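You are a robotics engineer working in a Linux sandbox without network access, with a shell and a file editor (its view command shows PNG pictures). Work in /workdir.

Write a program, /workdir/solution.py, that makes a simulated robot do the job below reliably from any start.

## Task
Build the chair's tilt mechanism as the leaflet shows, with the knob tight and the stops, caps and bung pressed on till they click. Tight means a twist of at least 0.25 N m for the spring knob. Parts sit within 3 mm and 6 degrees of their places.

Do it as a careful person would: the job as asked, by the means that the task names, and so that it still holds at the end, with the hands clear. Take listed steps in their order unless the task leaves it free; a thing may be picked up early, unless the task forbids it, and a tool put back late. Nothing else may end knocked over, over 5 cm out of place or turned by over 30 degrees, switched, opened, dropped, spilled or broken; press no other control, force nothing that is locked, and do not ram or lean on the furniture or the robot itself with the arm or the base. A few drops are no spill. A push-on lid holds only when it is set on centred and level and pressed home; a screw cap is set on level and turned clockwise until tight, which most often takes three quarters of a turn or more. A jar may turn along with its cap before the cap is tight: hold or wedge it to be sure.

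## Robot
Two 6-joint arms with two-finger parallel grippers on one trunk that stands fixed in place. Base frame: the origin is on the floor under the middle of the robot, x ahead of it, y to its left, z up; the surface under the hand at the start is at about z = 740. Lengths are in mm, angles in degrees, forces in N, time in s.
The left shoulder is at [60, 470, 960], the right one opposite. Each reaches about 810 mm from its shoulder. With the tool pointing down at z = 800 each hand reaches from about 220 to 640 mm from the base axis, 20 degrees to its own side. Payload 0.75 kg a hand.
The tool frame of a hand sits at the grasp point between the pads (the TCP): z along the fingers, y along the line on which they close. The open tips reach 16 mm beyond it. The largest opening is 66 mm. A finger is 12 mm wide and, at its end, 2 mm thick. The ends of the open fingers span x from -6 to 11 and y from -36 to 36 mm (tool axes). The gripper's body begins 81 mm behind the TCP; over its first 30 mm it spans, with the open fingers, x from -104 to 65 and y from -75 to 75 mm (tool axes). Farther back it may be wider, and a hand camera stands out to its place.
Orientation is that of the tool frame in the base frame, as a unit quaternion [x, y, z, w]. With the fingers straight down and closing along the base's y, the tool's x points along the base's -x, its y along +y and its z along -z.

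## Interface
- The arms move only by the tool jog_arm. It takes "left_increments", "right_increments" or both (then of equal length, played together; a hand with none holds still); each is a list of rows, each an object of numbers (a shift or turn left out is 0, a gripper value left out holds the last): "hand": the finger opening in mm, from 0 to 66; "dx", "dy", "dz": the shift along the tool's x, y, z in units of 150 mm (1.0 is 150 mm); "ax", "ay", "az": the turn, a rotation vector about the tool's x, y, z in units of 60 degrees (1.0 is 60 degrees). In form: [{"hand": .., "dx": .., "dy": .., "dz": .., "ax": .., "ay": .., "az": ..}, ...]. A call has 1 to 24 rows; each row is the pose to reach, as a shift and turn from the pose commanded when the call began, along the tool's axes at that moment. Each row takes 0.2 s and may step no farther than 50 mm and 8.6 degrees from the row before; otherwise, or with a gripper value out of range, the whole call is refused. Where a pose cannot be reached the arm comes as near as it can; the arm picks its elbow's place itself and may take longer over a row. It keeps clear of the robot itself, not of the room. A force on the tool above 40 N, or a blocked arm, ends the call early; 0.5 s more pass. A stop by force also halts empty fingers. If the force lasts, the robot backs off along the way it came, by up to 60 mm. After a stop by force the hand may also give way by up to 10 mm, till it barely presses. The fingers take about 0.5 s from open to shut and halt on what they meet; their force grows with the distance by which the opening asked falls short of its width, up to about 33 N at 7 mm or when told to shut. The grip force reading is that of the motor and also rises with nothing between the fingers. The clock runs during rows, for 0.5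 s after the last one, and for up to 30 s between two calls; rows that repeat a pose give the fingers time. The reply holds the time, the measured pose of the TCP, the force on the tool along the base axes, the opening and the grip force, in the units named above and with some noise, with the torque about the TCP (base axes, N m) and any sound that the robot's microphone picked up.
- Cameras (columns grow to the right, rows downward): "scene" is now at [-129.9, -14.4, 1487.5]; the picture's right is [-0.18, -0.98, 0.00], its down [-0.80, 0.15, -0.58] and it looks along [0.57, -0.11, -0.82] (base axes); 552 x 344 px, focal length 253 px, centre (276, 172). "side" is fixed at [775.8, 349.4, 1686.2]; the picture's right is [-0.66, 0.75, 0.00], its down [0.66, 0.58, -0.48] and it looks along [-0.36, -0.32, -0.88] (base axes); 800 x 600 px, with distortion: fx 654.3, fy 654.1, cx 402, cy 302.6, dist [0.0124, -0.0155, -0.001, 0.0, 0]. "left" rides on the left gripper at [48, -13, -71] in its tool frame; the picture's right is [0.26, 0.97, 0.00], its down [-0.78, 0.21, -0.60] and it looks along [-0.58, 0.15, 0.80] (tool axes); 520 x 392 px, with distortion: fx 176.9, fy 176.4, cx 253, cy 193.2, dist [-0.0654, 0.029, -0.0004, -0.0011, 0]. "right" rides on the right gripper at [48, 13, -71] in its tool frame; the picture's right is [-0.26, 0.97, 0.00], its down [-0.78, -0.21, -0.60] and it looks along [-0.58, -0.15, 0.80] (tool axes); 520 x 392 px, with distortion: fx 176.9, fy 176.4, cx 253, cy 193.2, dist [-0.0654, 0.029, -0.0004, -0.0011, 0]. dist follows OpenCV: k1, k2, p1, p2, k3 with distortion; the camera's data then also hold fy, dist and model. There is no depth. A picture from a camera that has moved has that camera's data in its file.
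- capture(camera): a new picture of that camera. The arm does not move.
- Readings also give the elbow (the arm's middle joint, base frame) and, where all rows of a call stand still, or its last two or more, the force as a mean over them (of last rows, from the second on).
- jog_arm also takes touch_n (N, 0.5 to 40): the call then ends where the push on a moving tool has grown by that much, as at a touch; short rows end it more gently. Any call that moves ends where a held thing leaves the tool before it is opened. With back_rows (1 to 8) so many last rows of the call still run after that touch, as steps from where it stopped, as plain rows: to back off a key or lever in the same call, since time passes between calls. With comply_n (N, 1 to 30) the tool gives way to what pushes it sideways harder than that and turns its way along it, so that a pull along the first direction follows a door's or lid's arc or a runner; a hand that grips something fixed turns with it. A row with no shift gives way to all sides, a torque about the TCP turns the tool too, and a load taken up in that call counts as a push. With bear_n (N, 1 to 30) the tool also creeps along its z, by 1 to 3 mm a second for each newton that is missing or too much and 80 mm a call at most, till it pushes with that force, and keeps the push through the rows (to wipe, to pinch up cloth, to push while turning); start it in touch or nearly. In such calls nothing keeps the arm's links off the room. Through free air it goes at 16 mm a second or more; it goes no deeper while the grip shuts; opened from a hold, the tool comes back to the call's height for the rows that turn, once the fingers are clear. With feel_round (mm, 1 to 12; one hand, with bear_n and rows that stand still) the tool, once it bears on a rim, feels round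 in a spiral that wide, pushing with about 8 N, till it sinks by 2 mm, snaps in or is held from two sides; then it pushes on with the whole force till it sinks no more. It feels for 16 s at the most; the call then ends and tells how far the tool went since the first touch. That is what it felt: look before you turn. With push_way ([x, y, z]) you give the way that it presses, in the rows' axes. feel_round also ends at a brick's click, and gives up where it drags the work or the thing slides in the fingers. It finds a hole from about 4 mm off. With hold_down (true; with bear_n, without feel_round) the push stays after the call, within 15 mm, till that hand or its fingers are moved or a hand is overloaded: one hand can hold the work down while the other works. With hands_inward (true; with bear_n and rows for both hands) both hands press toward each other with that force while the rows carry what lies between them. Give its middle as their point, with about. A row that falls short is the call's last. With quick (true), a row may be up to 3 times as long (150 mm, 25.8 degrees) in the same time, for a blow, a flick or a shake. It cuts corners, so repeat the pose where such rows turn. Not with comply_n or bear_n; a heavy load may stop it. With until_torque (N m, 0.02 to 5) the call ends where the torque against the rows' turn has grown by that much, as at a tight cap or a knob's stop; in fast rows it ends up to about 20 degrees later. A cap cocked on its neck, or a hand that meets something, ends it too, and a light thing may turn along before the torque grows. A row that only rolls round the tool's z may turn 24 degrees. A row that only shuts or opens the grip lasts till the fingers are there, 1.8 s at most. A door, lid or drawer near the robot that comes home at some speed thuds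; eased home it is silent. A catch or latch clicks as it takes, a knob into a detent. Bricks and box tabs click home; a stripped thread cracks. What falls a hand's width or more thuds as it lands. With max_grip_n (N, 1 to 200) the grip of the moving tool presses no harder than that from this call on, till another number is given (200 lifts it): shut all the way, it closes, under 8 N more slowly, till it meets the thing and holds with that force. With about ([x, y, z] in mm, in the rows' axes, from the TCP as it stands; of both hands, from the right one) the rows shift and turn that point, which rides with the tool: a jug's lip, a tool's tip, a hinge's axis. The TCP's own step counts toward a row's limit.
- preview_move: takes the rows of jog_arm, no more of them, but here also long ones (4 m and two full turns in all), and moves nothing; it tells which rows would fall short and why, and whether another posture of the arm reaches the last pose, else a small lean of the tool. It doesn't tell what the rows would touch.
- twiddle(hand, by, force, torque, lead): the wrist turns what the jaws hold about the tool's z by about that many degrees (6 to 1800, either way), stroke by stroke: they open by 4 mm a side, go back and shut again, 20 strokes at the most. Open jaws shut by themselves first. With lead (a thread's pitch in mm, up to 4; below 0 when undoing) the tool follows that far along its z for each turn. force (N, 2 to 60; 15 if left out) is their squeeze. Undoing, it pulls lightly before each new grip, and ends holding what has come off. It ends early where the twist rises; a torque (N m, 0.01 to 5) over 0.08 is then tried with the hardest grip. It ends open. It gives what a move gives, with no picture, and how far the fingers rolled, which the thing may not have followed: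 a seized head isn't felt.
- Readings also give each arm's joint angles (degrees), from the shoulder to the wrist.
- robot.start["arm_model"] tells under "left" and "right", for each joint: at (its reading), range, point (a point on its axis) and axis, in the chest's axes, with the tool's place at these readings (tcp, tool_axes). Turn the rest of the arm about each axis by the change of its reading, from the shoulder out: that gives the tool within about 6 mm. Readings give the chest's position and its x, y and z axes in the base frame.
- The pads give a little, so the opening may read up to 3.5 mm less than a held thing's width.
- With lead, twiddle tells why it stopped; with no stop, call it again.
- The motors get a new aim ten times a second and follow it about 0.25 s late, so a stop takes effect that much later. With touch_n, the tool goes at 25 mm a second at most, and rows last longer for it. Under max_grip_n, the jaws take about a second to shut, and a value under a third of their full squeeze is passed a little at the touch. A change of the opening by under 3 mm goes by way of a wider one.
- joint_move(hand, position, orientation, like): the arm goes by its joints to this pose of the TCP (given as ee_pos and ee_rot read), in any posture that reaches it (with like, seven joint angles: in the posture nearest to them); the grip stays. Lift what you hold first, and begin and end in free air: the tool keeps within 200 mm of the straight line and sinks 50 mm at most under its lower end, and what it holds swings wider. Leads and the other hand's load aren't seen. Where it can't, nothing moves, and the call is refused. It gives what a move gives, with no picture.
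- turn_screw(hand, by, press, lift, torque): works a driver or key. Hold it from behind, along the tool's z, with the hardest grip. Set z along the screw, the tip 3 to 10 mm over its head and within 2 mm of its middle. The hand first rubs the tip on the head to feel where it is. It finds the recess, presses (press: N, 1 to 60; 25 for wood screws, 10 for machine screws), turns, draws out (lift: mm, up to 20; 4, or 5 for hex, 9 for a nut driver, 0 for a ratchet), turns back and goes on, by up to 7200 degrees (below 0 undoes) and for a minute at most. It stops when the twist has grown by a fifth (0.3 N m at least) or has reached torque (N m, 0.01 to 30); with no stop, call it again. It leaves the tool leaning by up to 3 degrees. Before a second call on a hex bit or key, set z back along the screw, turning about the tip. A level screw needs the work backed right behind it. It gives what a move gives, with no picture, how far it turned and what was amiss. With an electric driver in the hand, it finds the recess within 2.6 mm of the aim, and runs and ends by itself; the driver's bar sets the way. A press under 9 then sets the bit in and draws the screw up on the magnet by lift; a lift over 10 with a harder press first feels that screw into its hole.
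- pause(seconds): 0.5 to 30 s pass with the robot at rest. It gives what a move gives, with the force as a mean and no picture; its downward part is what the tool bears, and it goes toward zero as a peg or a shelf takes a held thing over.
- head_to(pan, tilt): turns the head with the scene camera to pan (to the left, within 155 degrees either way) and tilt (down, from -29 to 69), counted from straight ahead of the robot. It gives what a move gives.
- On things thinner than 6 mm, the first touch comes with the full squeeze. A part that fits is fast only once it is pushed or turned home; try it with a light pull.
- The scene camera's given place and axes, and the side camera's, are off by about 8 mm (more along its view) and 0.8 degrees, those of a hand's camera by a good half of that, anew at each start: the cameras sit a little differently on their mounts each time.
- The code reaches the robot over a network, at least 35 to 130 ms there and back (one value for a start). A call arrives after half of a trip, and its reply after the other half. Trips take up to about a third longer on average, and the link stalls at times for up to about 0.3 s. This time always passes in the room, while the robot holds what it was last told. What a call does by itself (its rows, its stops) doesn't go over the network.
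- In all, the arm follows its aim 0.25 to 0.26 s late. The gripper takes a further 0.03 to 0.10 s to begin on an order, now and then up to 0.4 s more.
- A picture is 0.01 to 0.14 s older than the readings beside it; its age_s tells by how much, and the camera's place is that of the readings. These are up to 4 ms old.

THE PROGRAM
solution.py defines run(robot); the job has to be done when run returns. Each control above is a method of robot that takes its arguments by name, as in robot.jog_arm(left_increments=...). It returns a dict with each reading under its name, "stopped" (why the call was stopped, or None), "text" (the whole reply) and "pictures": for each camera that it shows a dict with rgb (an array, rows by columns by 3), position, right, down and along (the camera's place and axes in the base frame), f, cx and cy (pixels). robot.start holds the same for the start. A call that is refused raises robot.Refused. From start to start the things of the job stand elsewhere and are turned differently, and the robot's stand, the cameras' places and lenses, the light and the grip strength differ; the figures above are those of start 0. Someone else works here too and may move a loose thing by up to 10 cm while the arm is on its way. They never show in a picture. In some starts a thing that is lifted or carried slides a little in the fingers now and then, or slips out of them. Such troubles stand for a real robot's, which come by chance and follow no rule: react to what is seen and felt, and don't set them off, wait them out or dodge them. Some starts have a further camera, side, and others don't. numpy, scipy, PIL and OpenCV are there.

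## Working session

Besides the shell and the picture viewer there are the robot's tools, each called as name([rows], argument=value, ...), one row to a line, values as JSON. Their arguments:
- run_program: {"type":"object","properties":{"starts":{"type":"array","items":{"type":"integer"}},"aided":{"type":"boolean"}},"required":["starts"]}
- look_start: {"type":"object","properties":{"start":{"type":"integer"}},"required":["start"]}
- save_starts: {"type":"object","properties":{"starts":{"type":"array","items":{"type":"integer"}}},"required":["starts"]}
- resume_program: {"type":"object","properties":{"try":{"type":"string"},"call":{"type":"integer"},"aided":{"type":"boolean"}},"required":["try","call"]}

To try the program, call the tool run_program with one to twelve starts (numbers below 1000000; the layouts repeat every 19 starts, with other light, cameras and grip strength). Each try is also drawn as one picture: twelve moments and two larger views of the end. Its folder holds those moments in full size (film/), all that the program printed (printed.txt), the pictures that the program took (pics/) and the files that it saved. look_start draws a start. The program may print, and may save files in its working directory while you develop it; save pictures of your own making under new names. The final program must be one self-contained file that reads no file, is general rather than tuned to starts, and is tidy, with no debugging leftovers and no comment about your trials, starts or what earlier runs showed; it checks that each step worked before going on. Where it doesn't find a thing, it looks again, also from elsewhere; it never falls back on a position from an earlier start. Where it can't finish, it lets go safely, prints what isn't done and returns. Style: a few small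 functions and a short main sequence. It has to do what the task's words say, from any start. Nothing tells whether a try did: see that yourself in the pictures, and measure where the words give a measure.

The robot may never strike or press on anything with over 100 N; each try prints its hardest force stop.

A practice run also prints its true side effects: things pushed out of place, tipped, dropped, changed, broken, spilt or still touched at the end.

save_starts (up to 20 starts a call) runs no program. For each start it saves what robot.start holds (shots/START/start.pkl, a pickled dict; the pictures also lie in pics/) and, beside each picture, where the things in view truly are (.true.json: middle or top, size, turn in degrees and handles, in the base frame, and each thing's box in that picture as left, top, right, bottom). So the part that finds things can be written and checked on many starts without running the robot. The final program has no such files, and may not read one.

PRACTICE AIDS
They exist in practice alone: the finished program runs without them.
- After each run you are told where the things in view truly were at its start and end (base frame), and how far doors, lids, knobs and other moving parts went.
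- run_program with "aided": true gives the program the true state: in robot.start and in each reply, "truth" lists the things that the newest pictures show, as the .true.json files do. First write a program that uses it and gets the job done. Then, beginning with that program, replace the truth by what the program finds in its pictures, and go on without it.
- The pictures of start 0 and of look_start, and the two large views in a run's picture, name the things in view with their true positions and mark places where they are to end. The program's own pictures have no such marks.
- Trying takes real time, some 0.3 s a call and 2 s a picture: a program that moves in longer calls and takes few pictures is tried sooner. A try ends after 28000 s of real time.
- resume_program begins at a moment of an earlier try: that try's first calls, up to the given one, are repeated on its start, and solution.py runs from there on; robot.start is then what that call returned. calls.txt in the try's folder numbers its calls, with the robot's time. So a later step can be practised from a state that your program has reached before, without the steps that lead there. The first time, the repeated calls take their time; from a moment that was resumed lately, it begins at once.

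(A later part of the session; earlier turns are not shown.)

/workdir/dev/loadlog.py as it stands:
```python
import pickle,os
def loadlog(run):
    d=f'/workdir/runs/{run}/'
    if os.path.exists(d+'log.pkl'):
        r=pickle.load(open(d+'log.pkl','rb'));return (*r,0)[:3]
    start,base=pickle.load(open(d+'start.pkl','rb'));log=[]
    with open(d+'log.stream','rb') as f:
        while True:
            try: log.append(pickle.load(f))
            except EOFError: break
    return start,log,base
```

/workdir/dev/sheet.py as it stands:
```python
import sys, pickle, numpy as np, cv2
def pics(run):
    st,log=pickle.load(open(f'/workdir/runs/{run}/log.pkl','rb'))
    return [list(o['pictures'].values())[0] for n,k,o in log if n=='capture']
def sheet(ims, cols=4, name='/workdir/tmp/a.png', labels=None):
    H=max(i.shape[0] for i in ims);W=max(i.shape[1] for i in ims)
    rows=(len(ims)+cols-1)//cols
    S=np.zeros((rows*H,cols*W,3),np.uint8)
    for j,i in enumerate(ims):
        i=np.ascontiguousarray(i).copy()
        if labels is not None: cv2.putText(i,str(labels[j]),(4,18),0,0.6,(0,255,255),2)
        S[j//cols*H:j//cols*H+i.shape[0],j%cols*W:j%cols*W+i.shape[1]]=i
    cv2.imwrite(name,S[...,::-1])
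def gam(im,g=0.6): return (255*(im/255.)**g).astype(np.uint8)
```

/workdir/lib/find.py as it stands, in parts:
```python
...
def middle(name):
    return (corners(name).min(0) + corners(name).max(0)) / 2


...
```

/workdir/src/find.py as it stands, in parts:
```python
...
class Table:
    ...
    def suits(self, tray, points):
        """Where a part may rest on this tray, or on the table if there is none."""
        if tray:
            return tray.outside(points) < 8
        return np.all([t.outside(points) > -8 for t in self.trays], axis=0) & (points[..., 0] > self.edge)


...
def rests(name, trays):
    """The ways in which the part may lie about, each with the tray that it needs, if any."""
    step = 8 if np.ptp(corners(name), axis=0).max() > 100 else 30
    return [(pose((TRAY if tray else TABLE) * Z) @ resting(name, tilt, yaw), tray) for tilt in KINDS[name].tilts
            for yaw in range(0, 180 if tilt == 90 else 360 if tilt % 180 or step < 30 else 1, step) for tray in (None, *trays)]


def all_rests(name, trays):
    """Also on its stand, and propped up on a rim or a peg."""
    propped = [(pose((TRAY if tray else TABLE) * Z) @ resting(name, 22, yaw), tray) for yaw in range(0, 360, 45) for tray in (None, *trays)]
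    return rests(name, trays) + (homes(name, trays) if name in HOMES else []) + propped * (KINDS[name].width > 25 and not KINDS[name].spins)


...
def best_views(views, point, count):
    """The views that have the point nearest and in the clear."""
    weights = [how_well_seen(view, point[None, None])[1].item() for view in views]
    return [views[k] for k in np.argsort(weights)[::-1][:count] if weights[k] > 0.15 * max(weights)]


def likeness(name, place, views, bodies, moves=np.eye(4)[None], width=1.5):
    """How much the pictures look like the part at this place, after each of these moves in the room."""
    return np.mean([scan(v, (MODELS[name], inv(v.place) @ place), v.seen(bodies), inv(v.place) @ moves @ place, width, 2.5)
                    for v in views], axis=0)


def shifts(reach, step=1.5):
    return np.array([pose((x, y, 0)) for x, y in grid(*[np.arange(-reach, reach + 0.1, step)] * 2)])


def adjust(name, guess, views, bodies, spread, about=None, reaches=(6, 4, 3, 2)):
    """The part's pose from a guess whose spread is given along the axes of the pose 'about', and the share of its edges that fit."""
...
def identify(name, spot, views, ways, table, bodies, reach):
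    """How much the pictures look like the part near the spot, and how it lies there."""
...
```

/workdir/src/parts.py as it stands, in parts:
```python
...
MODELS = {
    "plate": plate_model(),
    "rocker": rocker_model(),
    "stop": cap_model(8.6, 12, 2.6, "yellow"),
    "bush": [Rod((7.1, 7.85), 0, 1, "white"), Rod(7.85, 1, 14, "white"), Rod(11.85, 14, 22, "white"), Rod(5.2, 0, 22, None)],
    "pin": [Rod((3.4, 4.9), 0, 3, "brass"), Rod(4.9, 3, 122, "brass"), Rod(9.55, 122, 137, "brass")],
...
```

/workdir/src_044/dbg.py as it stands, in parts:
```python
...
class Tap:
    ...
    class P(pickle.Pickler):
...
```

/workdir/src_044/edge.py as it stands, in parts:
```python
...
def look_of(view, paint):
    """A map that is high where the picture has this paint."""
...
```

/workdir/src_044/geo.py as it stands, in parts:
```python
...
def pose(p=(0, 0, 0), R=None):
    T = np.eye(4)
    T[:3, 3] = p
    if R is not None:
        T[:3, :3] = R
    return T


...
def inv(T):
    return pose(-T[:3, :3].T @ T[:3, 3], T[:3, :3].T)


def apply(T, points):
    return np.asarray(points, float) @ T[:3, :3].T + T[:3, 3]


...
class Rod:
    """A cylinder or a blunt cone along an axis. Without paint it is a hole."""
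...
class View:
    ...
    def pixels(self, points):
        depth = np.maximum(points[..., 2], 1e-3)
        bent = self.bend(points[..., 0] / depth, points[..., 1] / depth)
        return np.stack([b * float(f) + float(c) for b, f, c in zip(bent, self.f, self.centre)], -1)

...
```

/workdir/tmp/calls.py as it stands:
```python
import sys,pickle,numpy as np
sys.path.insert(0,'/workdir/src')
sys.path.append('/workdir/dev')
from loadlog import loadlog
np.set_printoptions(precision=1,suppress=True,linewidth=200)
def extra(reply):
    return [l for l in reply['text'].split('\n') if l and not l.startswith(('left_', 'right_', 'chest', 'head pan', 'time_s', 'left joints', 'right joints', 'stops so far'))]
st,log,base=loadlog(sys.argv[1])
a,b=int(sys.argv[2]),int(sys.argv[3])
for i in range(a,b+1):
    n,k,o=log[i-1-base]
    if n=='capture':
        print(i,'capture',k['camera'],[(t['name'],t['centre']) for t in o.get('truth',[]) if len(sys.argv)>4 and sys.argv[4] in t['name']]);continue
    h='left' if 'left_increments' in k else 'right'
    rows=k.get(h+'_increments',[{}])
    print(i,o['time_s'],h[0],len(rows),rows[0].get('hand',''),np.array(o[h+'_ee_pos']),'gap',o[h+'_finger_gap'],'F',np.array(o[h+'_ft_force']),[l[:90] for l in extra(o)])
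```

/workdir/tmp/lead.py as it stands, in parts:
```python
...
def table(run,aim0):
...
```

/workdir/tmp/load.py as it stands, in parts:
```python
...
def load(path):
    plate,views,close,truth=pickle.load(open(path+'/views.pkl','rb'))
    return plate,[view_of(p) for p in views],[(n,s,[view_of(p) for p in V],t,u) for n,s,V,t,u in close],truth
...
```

```bash
cd /workdir; sed -n 790,812p runs/045_start85/out.txt | cut -c1-200; python show.py 045_start85 990-1060; python tmp/calls.py 045_start85 1005 1030 bung | cut -c1-200; python - <<'E'
import sys;sys.path.append('/workdir/dev');sys.path.insert(0,'/workdir/src')
from loadlog import loadlog
for r in ('045_start85','045_start86','045_start92'):
    st,log,base=loadlog(r)
    print(r,[t for t in st['truth'] if 'bung' in t['name']])
E
```

```text
CHECKPOINT 997  cpu 78 mb 344 07:48
   TRUE knob [ 0.2  0.  -3.1] yaw -110.0 tilt 0 plate [399.0, -112.0] -91.0
===== 14 fit_part #997
inspect bung right (0, -20, 75) [ 619.3 -279.9  766.4] 0.81 (array([ 635.6, -274.2,  762.7,    5.4,  -63.2,   10.6]), False)
   true [10.6  7.7  4.3] tilt 0 63
   laying 0 right [ 590. -370.  752.] 0.4
plans bung [('right', 4.3), None]
take bung right 4.6 [ 624.6 -276.3  768.3] [   9.9   -0.2   26.7   -1.2 -140.    -0.4]
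   first [ 0.5 -0.8 -0.5] [ 0.5  0.7 -0.5 -0.2 -0.8 -0.6] [64 64] [0.8]
   second [ 0.8 -0.2 -0.8 -0.1  0.6  0.1] [106 122] [0.8]
   true [11.9  6.7  3. ] tilt 0 64
   grasp [-2.  -0.4  0.2 -0.  -0.1 -0.3] 34.6
inspect bung right (0, -20, 75) [ 591.  -370.   765.9] 0.74 (array([ 596.1, -363. ,  759.1,   14.1,  -31.3,   43.8]), False)
   true [5.4 5.  1.5] tilt 63 33
   laying 0 right [ 590. -370.  752.] 0.2
plans bung [('right', 4.3), None]
take bung right 4.5 [ 591.4 -368.   769.5] [ -3.3  -0.1  31.5 180.    2.7   0. ]
   first [ 3.1  0.4 -0.3] [ 0.1  0.4 -0.3  0.4  0.3  0.3] [58 82] [0.8]
   second [-0.1  1.2 -1.9  0.3  0.9  0.6] [117 165] [0.8]
   true [ 8.4  6.5 -0.6] tilt 63 33
   grasp [ 2.  -0.  -0.5 -0.4  0.1 -0.1] 34.6
inspect bung right (0, -20, 75) [ 589.8 -369.   767.7] 0.88 (array([ 605.7, -376.4,  763.7,   -1.9,  -63.6,   -2.8]), False)
   true [11.5  7.2  5.3] tilt 0 64
991r 1000r 1002r* 1004r* 1006r* 1023r 1025r* 1028r* 1031r* 1046r 1048r* 1050r* 1053r*
1005 1555.6 r 3 48.0 [ 600.7 -288.3  804.8] gap 47.9 F [ 2.  -0.2  2. ] []
1006 capture right [('socket bung', [614.0, -284.0, 764.0])]
1007 1556.6 r 2  [ 607.1 -285.3  786.2] gap 47.9 F [-9.8 -2.6  2.2] []
1008 1557.6 r 2  [ 609.6 -285.9  786.7] gap 47.9 F [-9.3 -3.5  1.8] []
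1009 1558.7 r 3  [ 614.4 -285.9  778.3] gap 47.9 F [-9.3 -2.4  1.1] []
1010 1560.2 r 1 0.0 [ 615.9 -286.2  778.3] gap 34.6 F [-8.7 -3.1  1.8] []
1011 1561.1 r 2  [ 616.  -286.2  778.4] gap 34.6 F [-8.2 -2.7  1.8] []
1012 1562.9 r 6  [ 614.6 -287.   811. ] gap 34.6 F [-0.7  0.2 -4.1] []
1013 1567.5 r 20  [ 588.4 -325.8  896. ] gap 34.6 F [10.4  2.2 -1.4] []
1014 1572.2 r 21  [ 576.2 -369.6  817.6] gap 34.6 F [1.3 0.3 2.8] []
1015 1573.6 r 4  [ 575.2 -369.9  784. ] gap 34.6 F [-6.3  0.4  3. ] []
1016 1575.1 r 5  [ 576.2 -369.9  777. ] gap 34.6 F [-9.9 -1.3  7.5] []
1017 1576.3 r 3  [ 576.3 -369.9  776.9] gap 34.6 F [-1.6 -0.4 -0.4] []
1018 1577.2 r 1 48.0 [ 577.  -370.2  777.2] gap 47.6 F [ 0.8  0.3 -0.5] []
1019 1579.2 r 7  [ 556.4 -389.2  812. ] gap 47.6 F [ 8.   0.3 -5. ] []
1020 1584.0 r 20 66.0 [ 552.2 -403.8  894.9] gap 65.8 F [-5.1 -0.8  0.8] []
1021 1588.6 r 20 66.0 [ 563.3 -434.6  901.8] gap 65.8 F [-8.2 -0.6  0. ] []
1022 1589.9 r 4 66.0 [ 564.9 -433.   837.2] gap 65.8 F [1.5 0.1 2.7] []
1023 capture right [('socket bung', [586.0, -373.0, 768.0])]
1024 1591.5 r 5  [ 548.6 -329.5  835.1] gap 65.8 F [-8.  -2.7  1.4] []
1025 capture right [('socket bung', [586.0, -373.0, 768.0])]
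1026 1599.2 r 20 66.0 [ 556.8 -373.1  893.7] gap 65.8 F [-1.4 -0.2  1.7] []
1027 1604.0 r 21 66.0 [ 576.9 -421.3  826.9] gap 65.8 F [ 0.6 -0.2  2.8] []
1028 capture right [('socket bung', [586.0, -373.0, 768.0])]
1029 1605.2 r 3 48.0 [ 564.  -381.5  803.7] gap 47.6 F [-1.1  0.5  2. ] []
1030 1606.2 r 2 48.0 [ 565.4 -386.8  802.9] gap 47.6 F [-6.7  0.   1.6] []
045_start85 [{'name': 'socket bung', 'centre': [613.0, -285.0, 764.0], 'size': [36.0, 36.0, 25.0], 'yaw': 100.0, 'tilt': 0, 'foot_top_z': [752.0, 777.0]}]
045_start86 [{'name': 'socket bung', 'centre': [583.0, -82.0, 752.0], 'size': [36.0, 36.0, 25.0], 'yaw': 110.0, 'tilt': 0, 'foot_top_z': [740.0, 765.0]}]
045_start92 [{'name': 'socket bung', 'centre': [585.0, -329.0, 764.0], 'size': [36.0, 36.0, 25.0], 'yaw': -112.0, 'tilt': 0, 'foot_top_z': [752.0, 777.0]}]
```

```bash
cd /workdir; python show.py 045_start85 1000,1002,1004,1006,1023,1025 3 60,260,160,350
```

```text
(no output)
```

View /workdir/tmp/a.png

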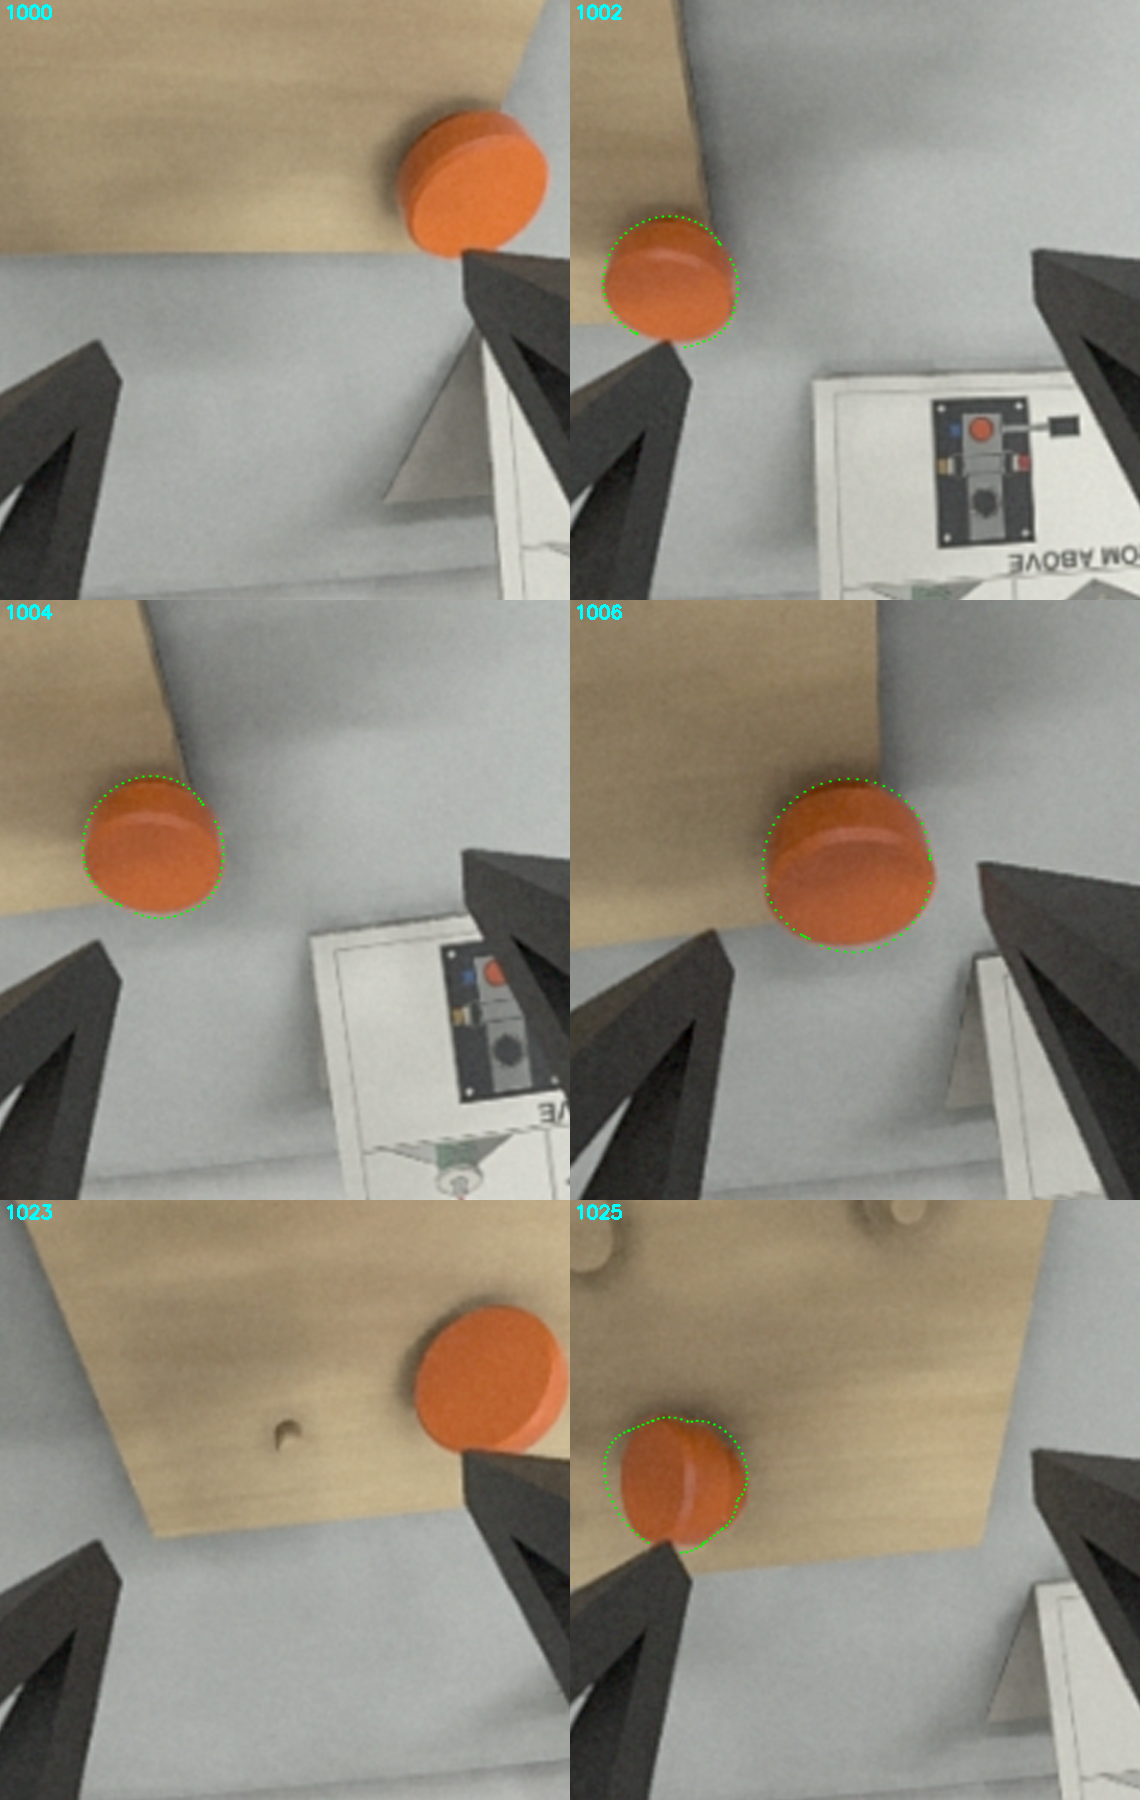

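```bash
cd /workdir; export OMP_NUM_THREADS=1; time python tmp/mkset.py set45 045_ ; ls -la tmp/*.pkl; cat src/geo.py | sed -n 60,221p
```

```text
045_start76 19 19
045_start78 7 7
045_start80 1 1
045_start82 9 9
045_start83 10 10
045_start85 25 25
045_start86 27 27
045_start87 10 10
045_start88 8 8
045_start89 16 16
045_start92 23 23
045_start93 2 2
150
-rw-r--r-- 1 agent agent    124665 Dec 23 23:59 tmp/lead.pkl
-rw-r--r-- 1 agent agent 304936568 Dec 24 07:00 tmp/set44.pkl
-rw-r--r-- 1 agent agent 340149885 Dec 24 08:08 tmp/set45.pkl
-rw-r--r-- 1 agent agent  11036156 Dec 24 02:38 tmp/views0.pkl
-rw-r--r-- 1 agent agent  12260852 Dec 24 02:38 tmp/views1.pkl
-rw-r--r-- 1 agent agent  11036156 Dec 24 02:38 tmp/views13.pkl
-rw-r--r-- 1 agent agent  10423808 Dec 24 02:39 tmp/views14.pkl
-rw-r--r-- 1 agent agent  12873200 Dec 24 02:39 tmp/views16.pkl
-rw-r--r-- 1 agent agent  12260852 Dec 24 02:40 tmp/views17.pkl
-rw-r--r-- 1 agent agent  11648504 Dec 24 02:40 tmp/views18.pkl
-rw-r--r-- 1 agent agent  11648504 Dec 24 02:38 tmp/views2.pkl
-rw-r--r-- 1 agent agent  12873200 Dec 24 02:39 tmp/views3.pkl
-rw-r--r-- 1 agent agent  11036156 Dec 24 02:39 tmp/views4.pkl
-rw-r--r-- 1 agent agent  11036156 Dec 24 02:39 tmp/views5.pkl
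-rw-r--r-- 1 agent agent  12873200 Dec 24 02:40 tmp/views6.pkl
-rw-r--r-- 1 agent agent  11648504 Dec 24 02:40 tmp/views7.pkl
-rw-r--r-- 1 agent agent  12260852 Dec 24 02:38 tmp/views8.pkl
-rw-r--r-- 1 agent agent  11036156 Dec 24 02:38 tmp/views9.pkl
        x = X if abs(z[0]) < 0.8 else Y
    y = unit(np.cross(z, x))
    return np.column_stack([np.cross(y, z), y, z])


def dots(a, b, step):
    """Points and tangents along a straight edge."""
    n = max(2, int(round(np.linalg.norm(b - a) / step)))
    return np.c_[a + np.outer((np.arange(n) + 0.5) / n, b - a), np.tile(unit(b - a), (n, 1))]


def ball(points):
    """Centre and radius of a ball round the points."""
    return np.r_[points.mean(0), np.linalg.norm(points - points.mean(0), axis=1).max() + 0.1]


class Block:
    """A convex body with flat faces. Without paint it is a hole."""

    def __init__(self, corners, paint):
        self.place, self.paint, self.corners = np.eye(4), paint, np.array(corners, float)
        self.ball = ball(self.corners)
        self.planes = np.unique(ConvexHull(self.corners).equations.round(7) + 0.0, axis=0)
        on = np.abs(self.corners @ self.planes[:, :3].T + self.planes[:, 3]) < 1e-4
        self.sides = [(self.corners[i], self.corners[j])
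                      for i in range(len(on)) for j in range(i) if (on[i] & on[j]).sum() > 1]

    def span(self, eye, rays):
        """Where each ray enters and leaves, and the numbers of the faces there."""
        slope = self.planes[:, :3] @ rays.T
        t = -(self.planes[:, :3] @ eye + self.planes[:, 3])[:, None] / np.where(slope == 0, 1e-9, slope)
        near, far = np.where(slope < 0, t, -np.inf), np.where(slope >= 0, t, np.inf)
        return near.max(0), far.min(0), near.argmax(0), far.argmin(0)

    def edges(self, eye, step):
        return np.vstack([dots(a, b, step) for a, b in self.sides])

    def distance(self, points):
        return (self.planes[:, :3] @ points.T + self.planes[:, 3:]).max(0)


class Rod:
    """A cylinder or a blunt cone along an axis. Without paint it is a hole."""

    def __init__(self, radius, start, end, paint, at=(0, 0, 0), axis=Z):
        self.place = pose(np.add(at, axis * start), frame(axis * np.sign(end - start)))
        self.paint, self.radii, self.length = paint, np.broadcast_to(radius, 2), abs(end - start)
        self.taper = (self.radii[1] - self.radii[0]) / self.length
        self.corners = np.array([(r * np.cos(a), r * np.sin(a), z) for r, z in zip(self.radii, (0, self.length))
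                                 for a in np.arange(8) * np.pi / 4])
        self.ball = ball(apply(self.place, self.corners))

    def span(self, eye, rays):
        dz = np.where(rays[:, 2] == 0, 1e-9, rays[:, 2])
        ends = -eye[2] / dz, (self.length - eye[2]) / dz
        first, last = np.minimum(*ends), np.maximum(*ends)
        r, dr = self.radii[0] + self.taper * eye[2], self.taper * dz
        A, B = rays[:, 0] ** 2 + rays[:, 1] ** 2 - dr * dr + 1e-12, rays[:, :2] @ eye[:2] - r * dr
        root = np.sqrt(np.maximum(B * B - A * (eye[:2] @ eye[:2] - r * r), 0))
        a, b = (-B - root) / A, (-B + root) / A
        a, b = np.where((A < 0) & (dr < 0), -np.inf, a), np.where((A < 0) & (dr > 0), np.inf, b)
        return np.maximum(a, first), np.minimum(b, last), 1 * (a > first), 1 * (b < last)

    def edges(self, eye, step):
        out = []
        for r, z in zip(self.radii, (0, self.length)):
            a = np.linspace(0, 2 * np.pi, max(12, int(round(6.3 * r / step))), endpoint=False)
            out.append(np.c_[r * np.cos(a), r * np.sin(a), 0 * a + z, -np.sin(a), np.cos(a), 0 * a])
        wide = np.arccos(np.clip((self.radii[0] + self.taper * eye[2]) / max(np.hypot(*eye[:2]), 1e-6), -1, 1))
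        for a in np.arctan2(eye[1], eye[0]) + np.array([-wide, wide]):
            side = np.array([np.cos(a), np.sin(a), 0])
            out.append(dots(side * self.radii[0], side * self.radii[1] + Z * self.length, step))
        return np.vstack(out)

    def distance(self, points):
        z = points[:, 2]
        return np.maximum(np.hypot(points[:, 0], points[:, 1]) - self.radii.max(), np.maximum(-z, z - self.length))


def clearance(points, body, limit=25):
    """The least distance, up to a limit, of the points from a body, which is a list of solids with its pose."""
    solids, T = body
    points = apply(inv(T), points)
    near = [(s, ((points - s.ball[:3]) ** 2).sum(1) < (s.ball[3] + limit) ** 2) for s in solids if s.paint is not None]
    return min([limit] + [s.distance(apply(inv(s.place), points[some])).min() for s, some in near if some.any()])


def box(xs, ys, zs, paint):
    return Block([(x, y, z) for x in xs for y in ys for z in zs], paint)


def cast(bodies, rays):
    """Distance, paint and face that each ray from the origin meets first.

    A body is a list of solids with its pose; its holes go through that body alone.
    """
    depth, paint, face = np.full(len(rays), np.inf), np.full(len(rays), "", "U8"), np.full(len(rays), -1)
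    ahead, count = unit(rays.sum(0)), 0
    spread = np.arccos(min(1, (rays @ ahead).min(initial=1)))
    for solids, T in bodies:
        balls = np.array([s.ball for s in solids])
        centres = apply(T, balls[:, :3])
        far = np.linalg.norm(centres, axis=1)
        off = np.arccos(np.clip(centres @ ahead / far, -1, 1)) - np.arcsin(np.minimum(balls[:, 3] / far, 1))
        solids = [s for s, near in zip(solids, (off < spread) | (far < balls[:, 3])) if near]
        spans = []
        for s in solids:
            back = inv(T @ s.place)
            spans.append(s.span(back[:3, 3], rays @ back[:3, :3].T))
        holes = [span for s, span in zip(solids, spans) if s.paint is None]
        for s, (near, far, side, _) in zip(solids, spans):
            count += 1000
            if s.paint is None:
                continue
            for k, (a, b, _, wall) in enumerate(holes):
                inside = (a <= near + 1e-6) & (near < b)
                near, side = np.where(inside, b, near), np.where(inside, 20 * (k + 1) + wall, side)
            hit = (near < far - 1e-5) & (far > 0) & (near < depth)
            depth[hit], paint[hit], face[hit] = near[hit], s.paint, count + side[hit]
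    return depth, paint, face


class View:
    """One picture with its lens; points are in the camera's frame."""

    def __init__(self, picture):
        self.f = np.array([picture["f"], picture.get("fy", picture["f"])])
        self.centre = np.array([picture["cx"], picture["cy"]])
        self.dist = np.array(picture.get("dist", np.zeros(5)), float)
        axes = np.column_stack([picture[k] for k in ("right", "down", "along")])
        self.place = pose(picture["position"], Rotation.from_matrix(axes).as_matrix())
        self.rgb, self.white, self.maps, self.veils = picture["rgb"].astype(np.uint8), np.ones(3), {}, []

    def bend(self, x, y):
        k1, k2, p1, p2, k3 = self.dist.tolist()
        r = np.minimum(x * x + y * y, 6.0)
        g = 1 + r * (k1 + r * (k2 + r * k3))
        g += 2 * (p2 * x + p1 * y)
        return x * g + p2 * r, y * g + p1 * r

    def pixels(self, points):
        depth = np.maximum(points[..., 2], 1e-3)
        bent = self.bend(points[..., 0] / depth, points[..., 1] / depth)
        return np.stack([b * float(f) + float(c) for b, f, c in zip(bent, self.f, self.centre)], -1)

    def rays(self, pixels):
        goal = np.ascontiguousarray(((pixels - self.centre) / self.f).T)
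        q = goal.copy()
        for _ in range(12):
            q += 0.85 * (goal - self.bend(*q))
        return unit(np.stack([*q, np.ones(q.shape[1:])]).T)

    def seen(self, bodies):
        """The room's bodies as they lie in the camera's frame, with what hides them."""
        back = inv(self.place)
        return self.veils + [(solids, back @ T) for solids, T in bodies]

    def inside(self, pixels, margin=3):
        h, w = self.rgb.shape[:2]
        return np.all((pixels > margin) & (pixels < (w - 1 - margin, h - 1 - margin)), axis=-1)


real	0m6.874s
user	0m2.839s
sys	0m1.903s
```

```bash
cd /workdir; cat > tmp/cls4.py <<'E'
import sys,pickle,time;sys.path.insert(0,'/workdir/src')
from job import *
import find,edge
cv2.setNumThreads(1)
I=[i for s in ('set44','set45') for i in pickle.load(open(f'/workdir/tmp/{s}.pkl','rb')) if i['name'] in sys.argv[2].split(',')]
k=int(sys.argv[1])
def classes(name, spot, views, ways, table, bodies, reach):
    ways = [pose((*spot, 0)) @ way[0] for way in ways if table.suits(way[1], spot)]
    views = best_views(views, apply(ways[0], middle(name)), 3) if ways else []
    moves = shifts(reach, max(1.5, reach / 18))
    guesses = []
    for T in ways:
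        scores = likeness(name, T, views, bodies, moves, 2 + reach // 30)
        guesses.append((scores.max(), round(T[2, 2], 2), moves[scores.argmax()] @ T))
    guesses.sort(key=lambda guess: -guess[0])
    found = {}
    for k, (s0, tilt, T) in enumerate(guesses):
        if sum(tilt == guess[1] for guess in guesses[:k]) < 2:
            sway = 10 if 0.8 < abs(tilt) < 0.99 else 2.5
            T, share = adjust(name, T, views, bodies, (4, 4, 4, sway, sway, 8), reaches=(5, 4, 3, 2, 2))
            score = likeness(name, T, views, bodies)[0]
            if score+share>found.get(tilt,(0,))[0]: found[tilt]=(score+share,score,share,T,s0)
    return found
for j,i in list(enumerate(I))[k::2]:
    name,V,B,t=i['name'],i['views'],i['bodies'],i['truth']
    F=classes(name,i['spot'][:2],V,all_rests(name,i['table'].trays),i['table'],B,15)
    tl=lambda P:np.degrees(np.arccos(np.clip(P[2,2],-1,1)))
    best=max(F,key=lambda c:F[c][0]+0.09*(c==1));tilt=tl(F[best][3]);d=min(abs(tilt-t['tilt']),abs(180-tilt-t['tilt']) if name!='bung' else 999)
    print(j,i['run'][:3],i['run'][9:],i['n'],name,t['tilt'],'BAD' if d>7 else 'ok ',apply(F[best][3],middle(name))-t['centre'],' '.join('%d:%.2f+%.2f'%(tl(v[3]),v[1],v[2]) for c,v in sorted(F.items())[::-1]),flush=True)
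    look_of.cache_clear()
E
export OMP_NUM_THREADS=1; (python tmp/cls4.py 0 bung > tmp/c0.txt & python tmp/cls4.py 1 bung > tmp/c1.txt; wait); sort -n tmp/c0.txt tmp/c1.txt
```

```text
0 044 58 954 bung 0 ok  [ 1.4 -0.   1.1] 1:0.69+0.91 3:0.69+0.90 62:0.62+0.78 178:0.59+0.77
1 044 62 871 bung 0 ok  [-1.  -2.7 -0.8] 2:0.67+0.90 5:0.68+0.93 63:0.61+0.84 178:0.57+0.77
2 044 72 919 bung 0 ok  [1.3 2.3 1.1] 3:0.73+0.89 7:0.75+0.90 64:0.68+0.71 177:0.61+0.75
3 044 74 1230 bung 63 ok  [-4.3 -3.1  1.1] 2:0.50+0.73 12:0.52+0.65 65:0.62+0.76 179:0.39+0.37
4 044 74 1237 bung 63 ok  [-4.3 -3.3  0.2] 2:0.51+0.68 16:0.52+0.74 66:0.60+0.77 178:0.39+0.34
5 044 74 1244 bung 63 ok  [-4.  -3.2 -0.3] 2:0.51+0.71 16:0.52+0.74 67:0.61+0.78 177:0.36+0.34
6 044 74 1251 bung 63 ok  [-4.2 -3.2 -0. ] 2:0.51+0.68 15:0.52+0.71 67:0.60+0.77 178:0.38+0.36
7 044 75 991 bung 0 ok  [-9.8 -2.  -0.9] 2:0.73+0.95 2:0.73+0.95 63:0.61+0.69 178:0.58+0.74
8 045 78 63 bung 0 ok  [-0.9  0.1  1.3] 1:0.71+0.88 5:0.73+0.95 63:0.65+0.73 179:0.49+0.64
9 045 82 953 bung 0 BAD [-1.3  2.8 -0.8] 1:0.61+0.78 13:0.67+0.87 62:0.65+0.88 178:0.55+0.74
10 045 82 975 bung 0 ok  [-2.3  1.6 -0.9] 1:0.86+0.96 3:0.86+0.95 63:0.85+0.93 178:0.66+0.73
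11 045 83 1180 bung 0 ok  [-4.4  4.6  0.2] 2:0.74+0.91 4:0.75+0.92 63:0.68+0.74 177:0.57+0.49
12 045 85 1002 bung 0 BAD [10.6  7.7  4.3] 2:0.76+0.77 6:0.79+0.88 63:0.81+0.95 178:0.72+0.80
13 045 85 1025 bung 63 BAD [5.4 4.9 1.5] 0:0.70+0.48 33:0.74+0.70 64:0.73+0.61 178:0.69+0.53
14 045 85 1048 bung 0 BAD [11.5  7.2  5.3] 2:0.83+0.77 11:0.86+0.82 63:0.88+0.90 179:0.67+0.66
15 045 85 1072 bung 63 BAD [5.8 5.  1.6] 1:0.69+0.45 33:0.73+0.69 64:0.71+0.60 178:0.70+0.57
16 045 85 1099 bung 0 BAD [11.3  6.9  4.8] 2:0.82+0.78 8:0.86+0.81 63:0.88+0.89 179:0.66+0.65
17 045 85 1123 bung 63 BAD [6.  5.3 1.7] 1:0.70+0.46 32:0.73+0.70 62:0.74+0.59 178:0.71+0.58
18 045 85 1145 bung 0 BAD [11.5  6.3  5.2] 2:0.82+0.75 10:0.86+0.80 63:0.88+0.89 179:0.68+0.65
19 045 85 1169 bung 63 ok  [8.8 6.8 2. ] 1:0.69+0.44 33:0.72+0.67 63:0.77+0.66 178:0.70+0.58
20 045 85 1191 bung 0 BAD [11.5  7.1  4.9] 2:0.81+0.79 10:0.86+0.82 63:0.88+0.92 178:0.69+0.70
21 045 85 1214 bung 62 BAD [ 9.   4.4 -1.6] 1:0.74+0.48 35:0.80+0.79 62:0.77+0.70 179:0.70+0.54
22 045 85 1236 bung 0 BAD [10.7  6.6  5.2] 2:0.81+0.78 8:0.85+0.82 62:0.87+0.87 179:0.62+0.62
23 045 85 1259 bung 62 ok  [11.5  4.8  0. ] 1:0.69+0.47 33:0.73+0.68 62:0.74+0.67 178:0.67+0.56
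24 045 85 1282 bung 0 BAD [12.2  6.8  4.9] 2:0.82+0.77 16:0.85+0.82 64:0.88+0.90 179:0.69+0.70
25 045 85 1307 bung 63 BAD [ 8.5  5.1 -0.9] 1:0.76+0.52 35:0.82+0.86 63:0.79+0.76 179:0.68+0.62
26 045 86 951 bung 0 BAD [ 7.   6.8 10.4] 1:0.61+0.73 22:0.58+0.59 63:0.64+0.80 179:0.64+0.84
27 045 86 983 bung 62 BAD [ 2.6  0.2 -4. ] 2:0.55+0.63 24:0.60+0.77 62:0.54+0.74 179:0.54+0.58
28 045 86 1002 bung 63 BAD [ 1.6  0.2 -1.5] 1:0.43+0.55 19:0.47+0.78 64:0.49+0.74 179:0.41+0.47
29 045 86 1023 bung 62 ok  [2.6 4.7 1.4] 2:0.45+0.61 16:0.45+0.65 60:0.51+0.71 179:0.37+0.40
30 045 86 1045 bung 0 BAD [5.3 0.  3.2] 2:0.57+0.81 16:0.60+0.81 62:0.61+0.93 178:0.53+0.79
31 045 86 1067 bung 62 ok  [3.3 3.6 0.5] 0:0.34+0.34 25:0.38+0.55 64:0.52+0.86 178:0.38+0.33
32 045 86 1094 bung 0 BAD [ 5.1 -0.3  3. ] 2:0.56+0.71 17:0.57+0.80 63:0.59+0.91 178:0.53+0.72
33 045 86 1115 bung 63 ok  [3.3 3.5 2. ] 0:0.28+0.32 35:0.39+0.53 60:0.48+0.67 179:0.32+0.34
34 045 86 1136 bung 0 BAD [ 5.2 -0.2  3. ] 2:0.57+0.75 23:0.50+0.62 63:0.60+0.90 179:0.53+0.74
35 045 86 1160 bung 62 ok  [3.3 2.9 0.2] 0:0.34+0.32 21:0.40+0.56 65:0.54+0.80 178:0.39+0.32
36 045 86 1184 bung 0 BAD [5.4 0.1 3.1] 2:0.56+0.72 15:0.60+0.81 63:0.60+0.88 179:0.52+0.75
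37 045 86 1207 bung 62 ok  [3.  2.7 0.5] 0:0.33+0.34 31:0.38+0.53 65:0.51+0.80 179:0.37+0.33
38 045 86 1233 bung 0 BAD [ 5.7 -0.2  3. ] 2:0.58+0.80 17:0.61+0.85 63:0.61+0.92 179:0.53+0.77
39 045 86 1254 bung 62 ok  [3.1 2.5 0. ] 0:0.33+0.33 25:0.38+0.57 66:0.53+0.83 179:0.38+0.33
40 045 86 1277 bung 0 BAD [5.5 0.  3.6] 1:0.55+0.73 13:0.58+0.82 63:0.60+0.84 179:0.52+0.72
41 045 86 1300 bung 62 ok  [3.3 3.3 0.4] 0:0.31+0.35 28:0.40+0.61 65:0.45+0.68 179:0.27+0.29
42 045 86 1304 bung 62 ok  [3.5 3.6 0.3] 2:0.33+0.34 30:0.38+0.45 65:0.45+0.68 177:0.28+0.40
43 045 86 1322 bung 62 ok  [4.5 4.3 1.4] 1:0.33+0.35 28:0.39+0.58 59:0.49+0.72 179:0.29+0.32
44 045 87 1335 bung 0 BAD [-0.   0.2  2.6] 1:0.70+0.80 1:0.70+0.79 61:0.75+0.93 179:0.58+0.73
45 045 87 1359 bung 62 ok  [-5.4 -0.7  1.3] 2:0.62+0.48 25:0.69+0.69 61:0.74+0.69 178:0.61+0.55
46 045 87 1382 bung 0 ok  [-4.7  0.2  0.2] 1:0.87+0.92 6:0.87+0.89 62:0.87+0.93 179:0.70+0.73
47 045 88 63 bung 0 ok  [-3.9  1.2 -0.1] 2:0.70+0.89 3:0.71+0.84 62:0.64+0.77 179:0.57+0.76
48 045 88 910 bung 0 ok  [-3.5  0.4 -0.7] 2:0.70+0.87 3:0.70+0.88 63:0.63+0.73 178:0.59+0.76
49 045 89 82 bung 0 BAD [ 4.3 -0.4  2.5] 1:0.62+0.79 27:0.52+0.58 62:0.64+0.94 178:0.54+0.74
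50 045 89 102 bung 0 BAD [ 4.8 -0.8  2.6] 2:0.64+0.80 27:0.55+0.58 62:0.64+0.92 178:0.53+0.61
51 045 92 956 bung 0 BAD [18.1  7.2  4.5] 2:0.71+0.73 11:0.75+0.72 63:0.77+0.78 179:0.71+0.81
52 045 92 979 bung 62 ok  [14.1  6.1  2. ] 2:0.64+0.54 29:0.71+0.65 63:0.76+0.67 179:0.60+0.53
53 045 92 1003 bung 0 BAD [17.4  6.7  4.7] 2:0.82+0.78 9:0.85+0.79 62:0.85+0.86 179:0.72+0.62
54 045 92 1024 bung 62 ok  [15.1  6.   0.3] 3:0.63+0.59 26:0.70+0.69 66:0.75+0.65 179:0.55+0.42
55 045 92 1049 bung 0 BAD [18.8  6.5  4.6] 1:0.80+0.76 11:0.85+0.76 62:0.85+0.86 178:0.72+0.72
56 045 92 1071 bung 62 ok  [13.8  5.8  2.4] 3:0.65+0.57 28:0.71+0.66 62:0.75+0.70 178:0.59+0.45
57 045 92 1093 bung 0 BAD [18.6  6.2  4.7] 2:0.81+0.74 11:0.83+0.78 62:0.85+0.84 179:0.70+0.66
58 045 92 1116 bung 62 ok  [14.   5.6  1.9] 2:0.66+0.63 27:0.70+0.66 63:0.77+0.65 178:0.56+0.47
59 045 92 1139 bung 0 BAD [18.4  6.   4.7] 2:0.82+0.75 16:0.83+0.77 62:0.86+0.90 179:0.72+0.72
60 045 92 1163 bung 62 ok  [14.1  5.5  1.8] 3:0.65+0.59 27:0.71+0.67 62:0.76+0.68 179:0.45+0.37
61 045 92 1187 bung 0 BAD [18.6  6.1  5. ] 1:0.81+0.74 23:0.80+0.75 63:0.85+0.82 179:0.72+0.66
62 045 92 1211 bung 62 ok  [13.6  5.3  1.7] 2:0.65+0.60 28:0.70+0.67 63:0.76+0.68 178:0.58+0.43
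63 045 92 1235 bung 0 BAD [18.2  6.4  4.8] 2:0.81+0.77 15:0.82+0.76 62:0.85+0.83 179:0.73+0.71
64 045 92 1256 bung 63 ok  [14.1  6.1  3.9] 2:0.65+0.58 26:0.71+0.63 63:0.72+0.65 178:0.54+0.44
65 045 92 1279 bung 0 BAD [17.9  5.7  4.8] 1:0.81+0.76 30:0.81+0.76 62:0.85+0.84 178:0.71+0.68
66 045 92 1301 bung 62 ok  [14.6  5.7  0.4] 2:0.64+0.57 23:0.69+0.64 65:0.76+0.64 178:0.43+0.36
```

```bash
cd /workdir; cat > tmp/vb.py <<'E'
import sys,pickle,time;sys.path.insert(0,'/workdir/src');sys.path.append('/workdir/dev')
from job import *
from sheet import sheet
I=[i for s in ('set44','set45') for i in pickle.load(open(f'/workdir/tmp/{s}.pkl','rb')) if i['name']=='bung']
pickle.dump(I,open('/workdir/tmp/bungs.pkl','wb'))
ims=[]
for j in map(int,sys.argv[1].split(',')):
    i=I[j];t=i['truth'];V=i['views']+i['more']
    for v in V:
        c=v.pixels(apply(inv(v.place),i['spot']));z=4
        im=cv2.getRectSubPix(v.rgb,(90,90),tuple(map(float,c)))
        ims.append(cv2.resize(im,None,fx=z,fy=z,interpolation=cv2.INTER_CUBIC))
    ims+=[ims[-1]*0]*(4-len(V))
sheet(ims,4)
E
OMP_NUM_THREADS=1 python tmp/vb.py 9,26,27,44,51
```

```text
(no output)
```

View /workdir/tmp/a.png

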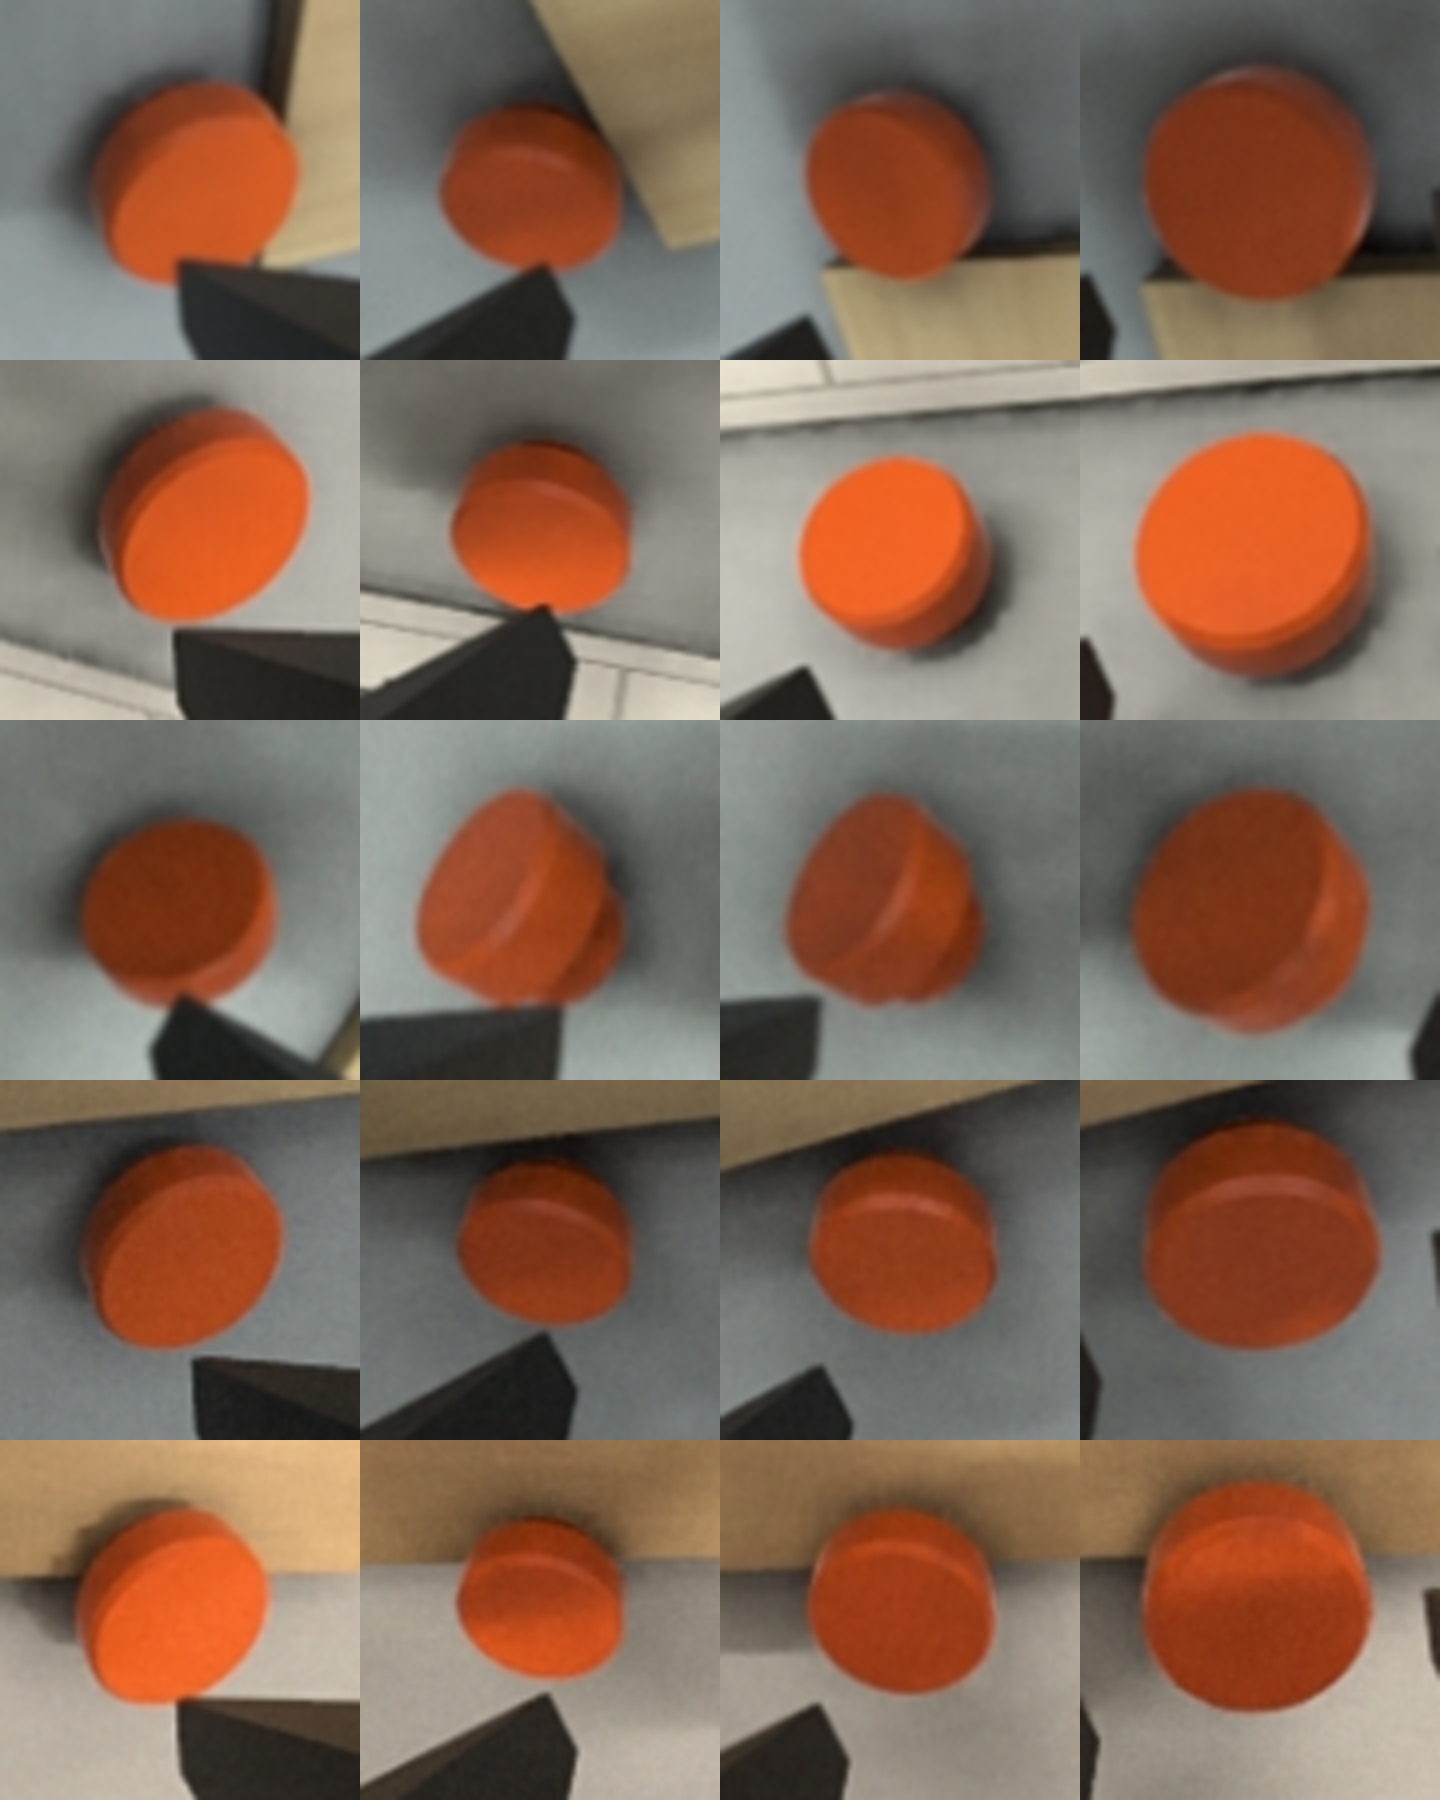

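```bash
cd /workdir; cat > tmp/bfit.py <<'E'
import sys,pickle,time;sys.path.insert(0,'/workdir/src')
from job import *
import find,edge
cv2.setNumThreads(1)
I=pickle.load(open('/workdir/tmp/bungs.pkl','rb'))
sel=[0,2,3,9,10,13,26,27,28,31,44,45,49,51,52]
S=[]
for j in sel:
    i=I[j];t=i['truth'];V=i['views']+i['more'];B=i['bodies']
    ways=[w for w in rests('bung',i['table'].trays) if abs(np.degrees(np.arccos(np.clip(w[0][2,2],-1,1)))-t['tilt'])<8]
    s,P=identify('bung',i['spot'][:2],V[:2],ways,i['table'],B,15)
    S.append((V,B,P))
def model(r,R,h,c,cz,c0,c1):
    return [Rod((r-c0,r),0,2,'orange'),Rod(r,2,h,'orange'),Rod((R-c1,R),h,h+1,'orange'),Rod(R,h+1,25-cz,'orange'),Rod((R,R-c),25-cz,25,'orange')]
def ev(p):
    MODELS['bung']=model(*p)
    return np.array([adjust('bung',P,V,B,(4,4,4,3,3,8),reaches=(3,2,2))[1] for V,B,P in S])
p=np.array([13.7,18,13,1.5,1.5,0.01,0.01]);best=ev(p).mean();print(p,best)
for it in range(2):
  for k,d in enumerate((0.4,0.3,0.7,0.6,0.6,0.6,0.5)):
    for s in (1,-1):
        ok=False
        while True:
            q=p.copy();q[k]+=s*d/(it+1)
            if q[k]<=0: break
            e=ev(q).mean()
            if e>best+0.001: p,best,ok=q,e,True;print(np.round(p,2).tolist(),best,flush=True)
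            else: break
        if ok: break
print(np.round(ev(p),2).tolist())
E
time OMP_NUM_THREADS=1 timeout 560 python tmp/bfit.py
```

```text
[13.7 18.  13.   1.5  1.5  0.   0. ] 0.8399007412575468
[13.3, 18.0, 13.0, 1.5, 1.5, 0.01, 0.01] 0.8572944759449312
[12.9, 18.0, 13.0, 1.5, 1.5, 0.01, 0.01] 0.8690964578337471
[12.5, 18.0, 13.0, 1.5, 1.5, 0.01, 0.01] 0.8834408774857752
[12.1, 18.0, 13.0, 1.5, 1.5, 0.01, 0.01] 0.8911704559890813
[11.7, 18.0, 13.0, 1.5, 1.5, 0.01, 0.01] 0.8941438117336307
[11.7, 18.0, 12.3, 1.5, 1.5, 0.01, 0.01] 0.9028431421777755
[11.7, 18.0, 11.6, 1.5, 1.5, 0.01, 0.01] 0.9103992945472772
[11.9, 18.0, 11.6, 1.5, 1.5, 0.01, 0.01] 0.9114119664860154
[11.9, 18.0, 11.6, 1.2, 1.5, 0.01, 0.01] 0.9133982833360084
[11.9, 18.0, 11.6, 1.2, 1.5, 0.31, 0.01] 0.9144227432710091
[11.9, 18.0, 11.6, 1.2, 1.5, 0.61, 0.01] 0.916625328768749
[0.99, 0.88, 0.94, 0.89, 0.95, 0.94, 0.87, 0.91, 0.96, 0.91, 0.95, 0.95, 0.73, 0.98, 0.89]
real	0m55.208s
user	0m50.279s
sys	0m4.061s
```

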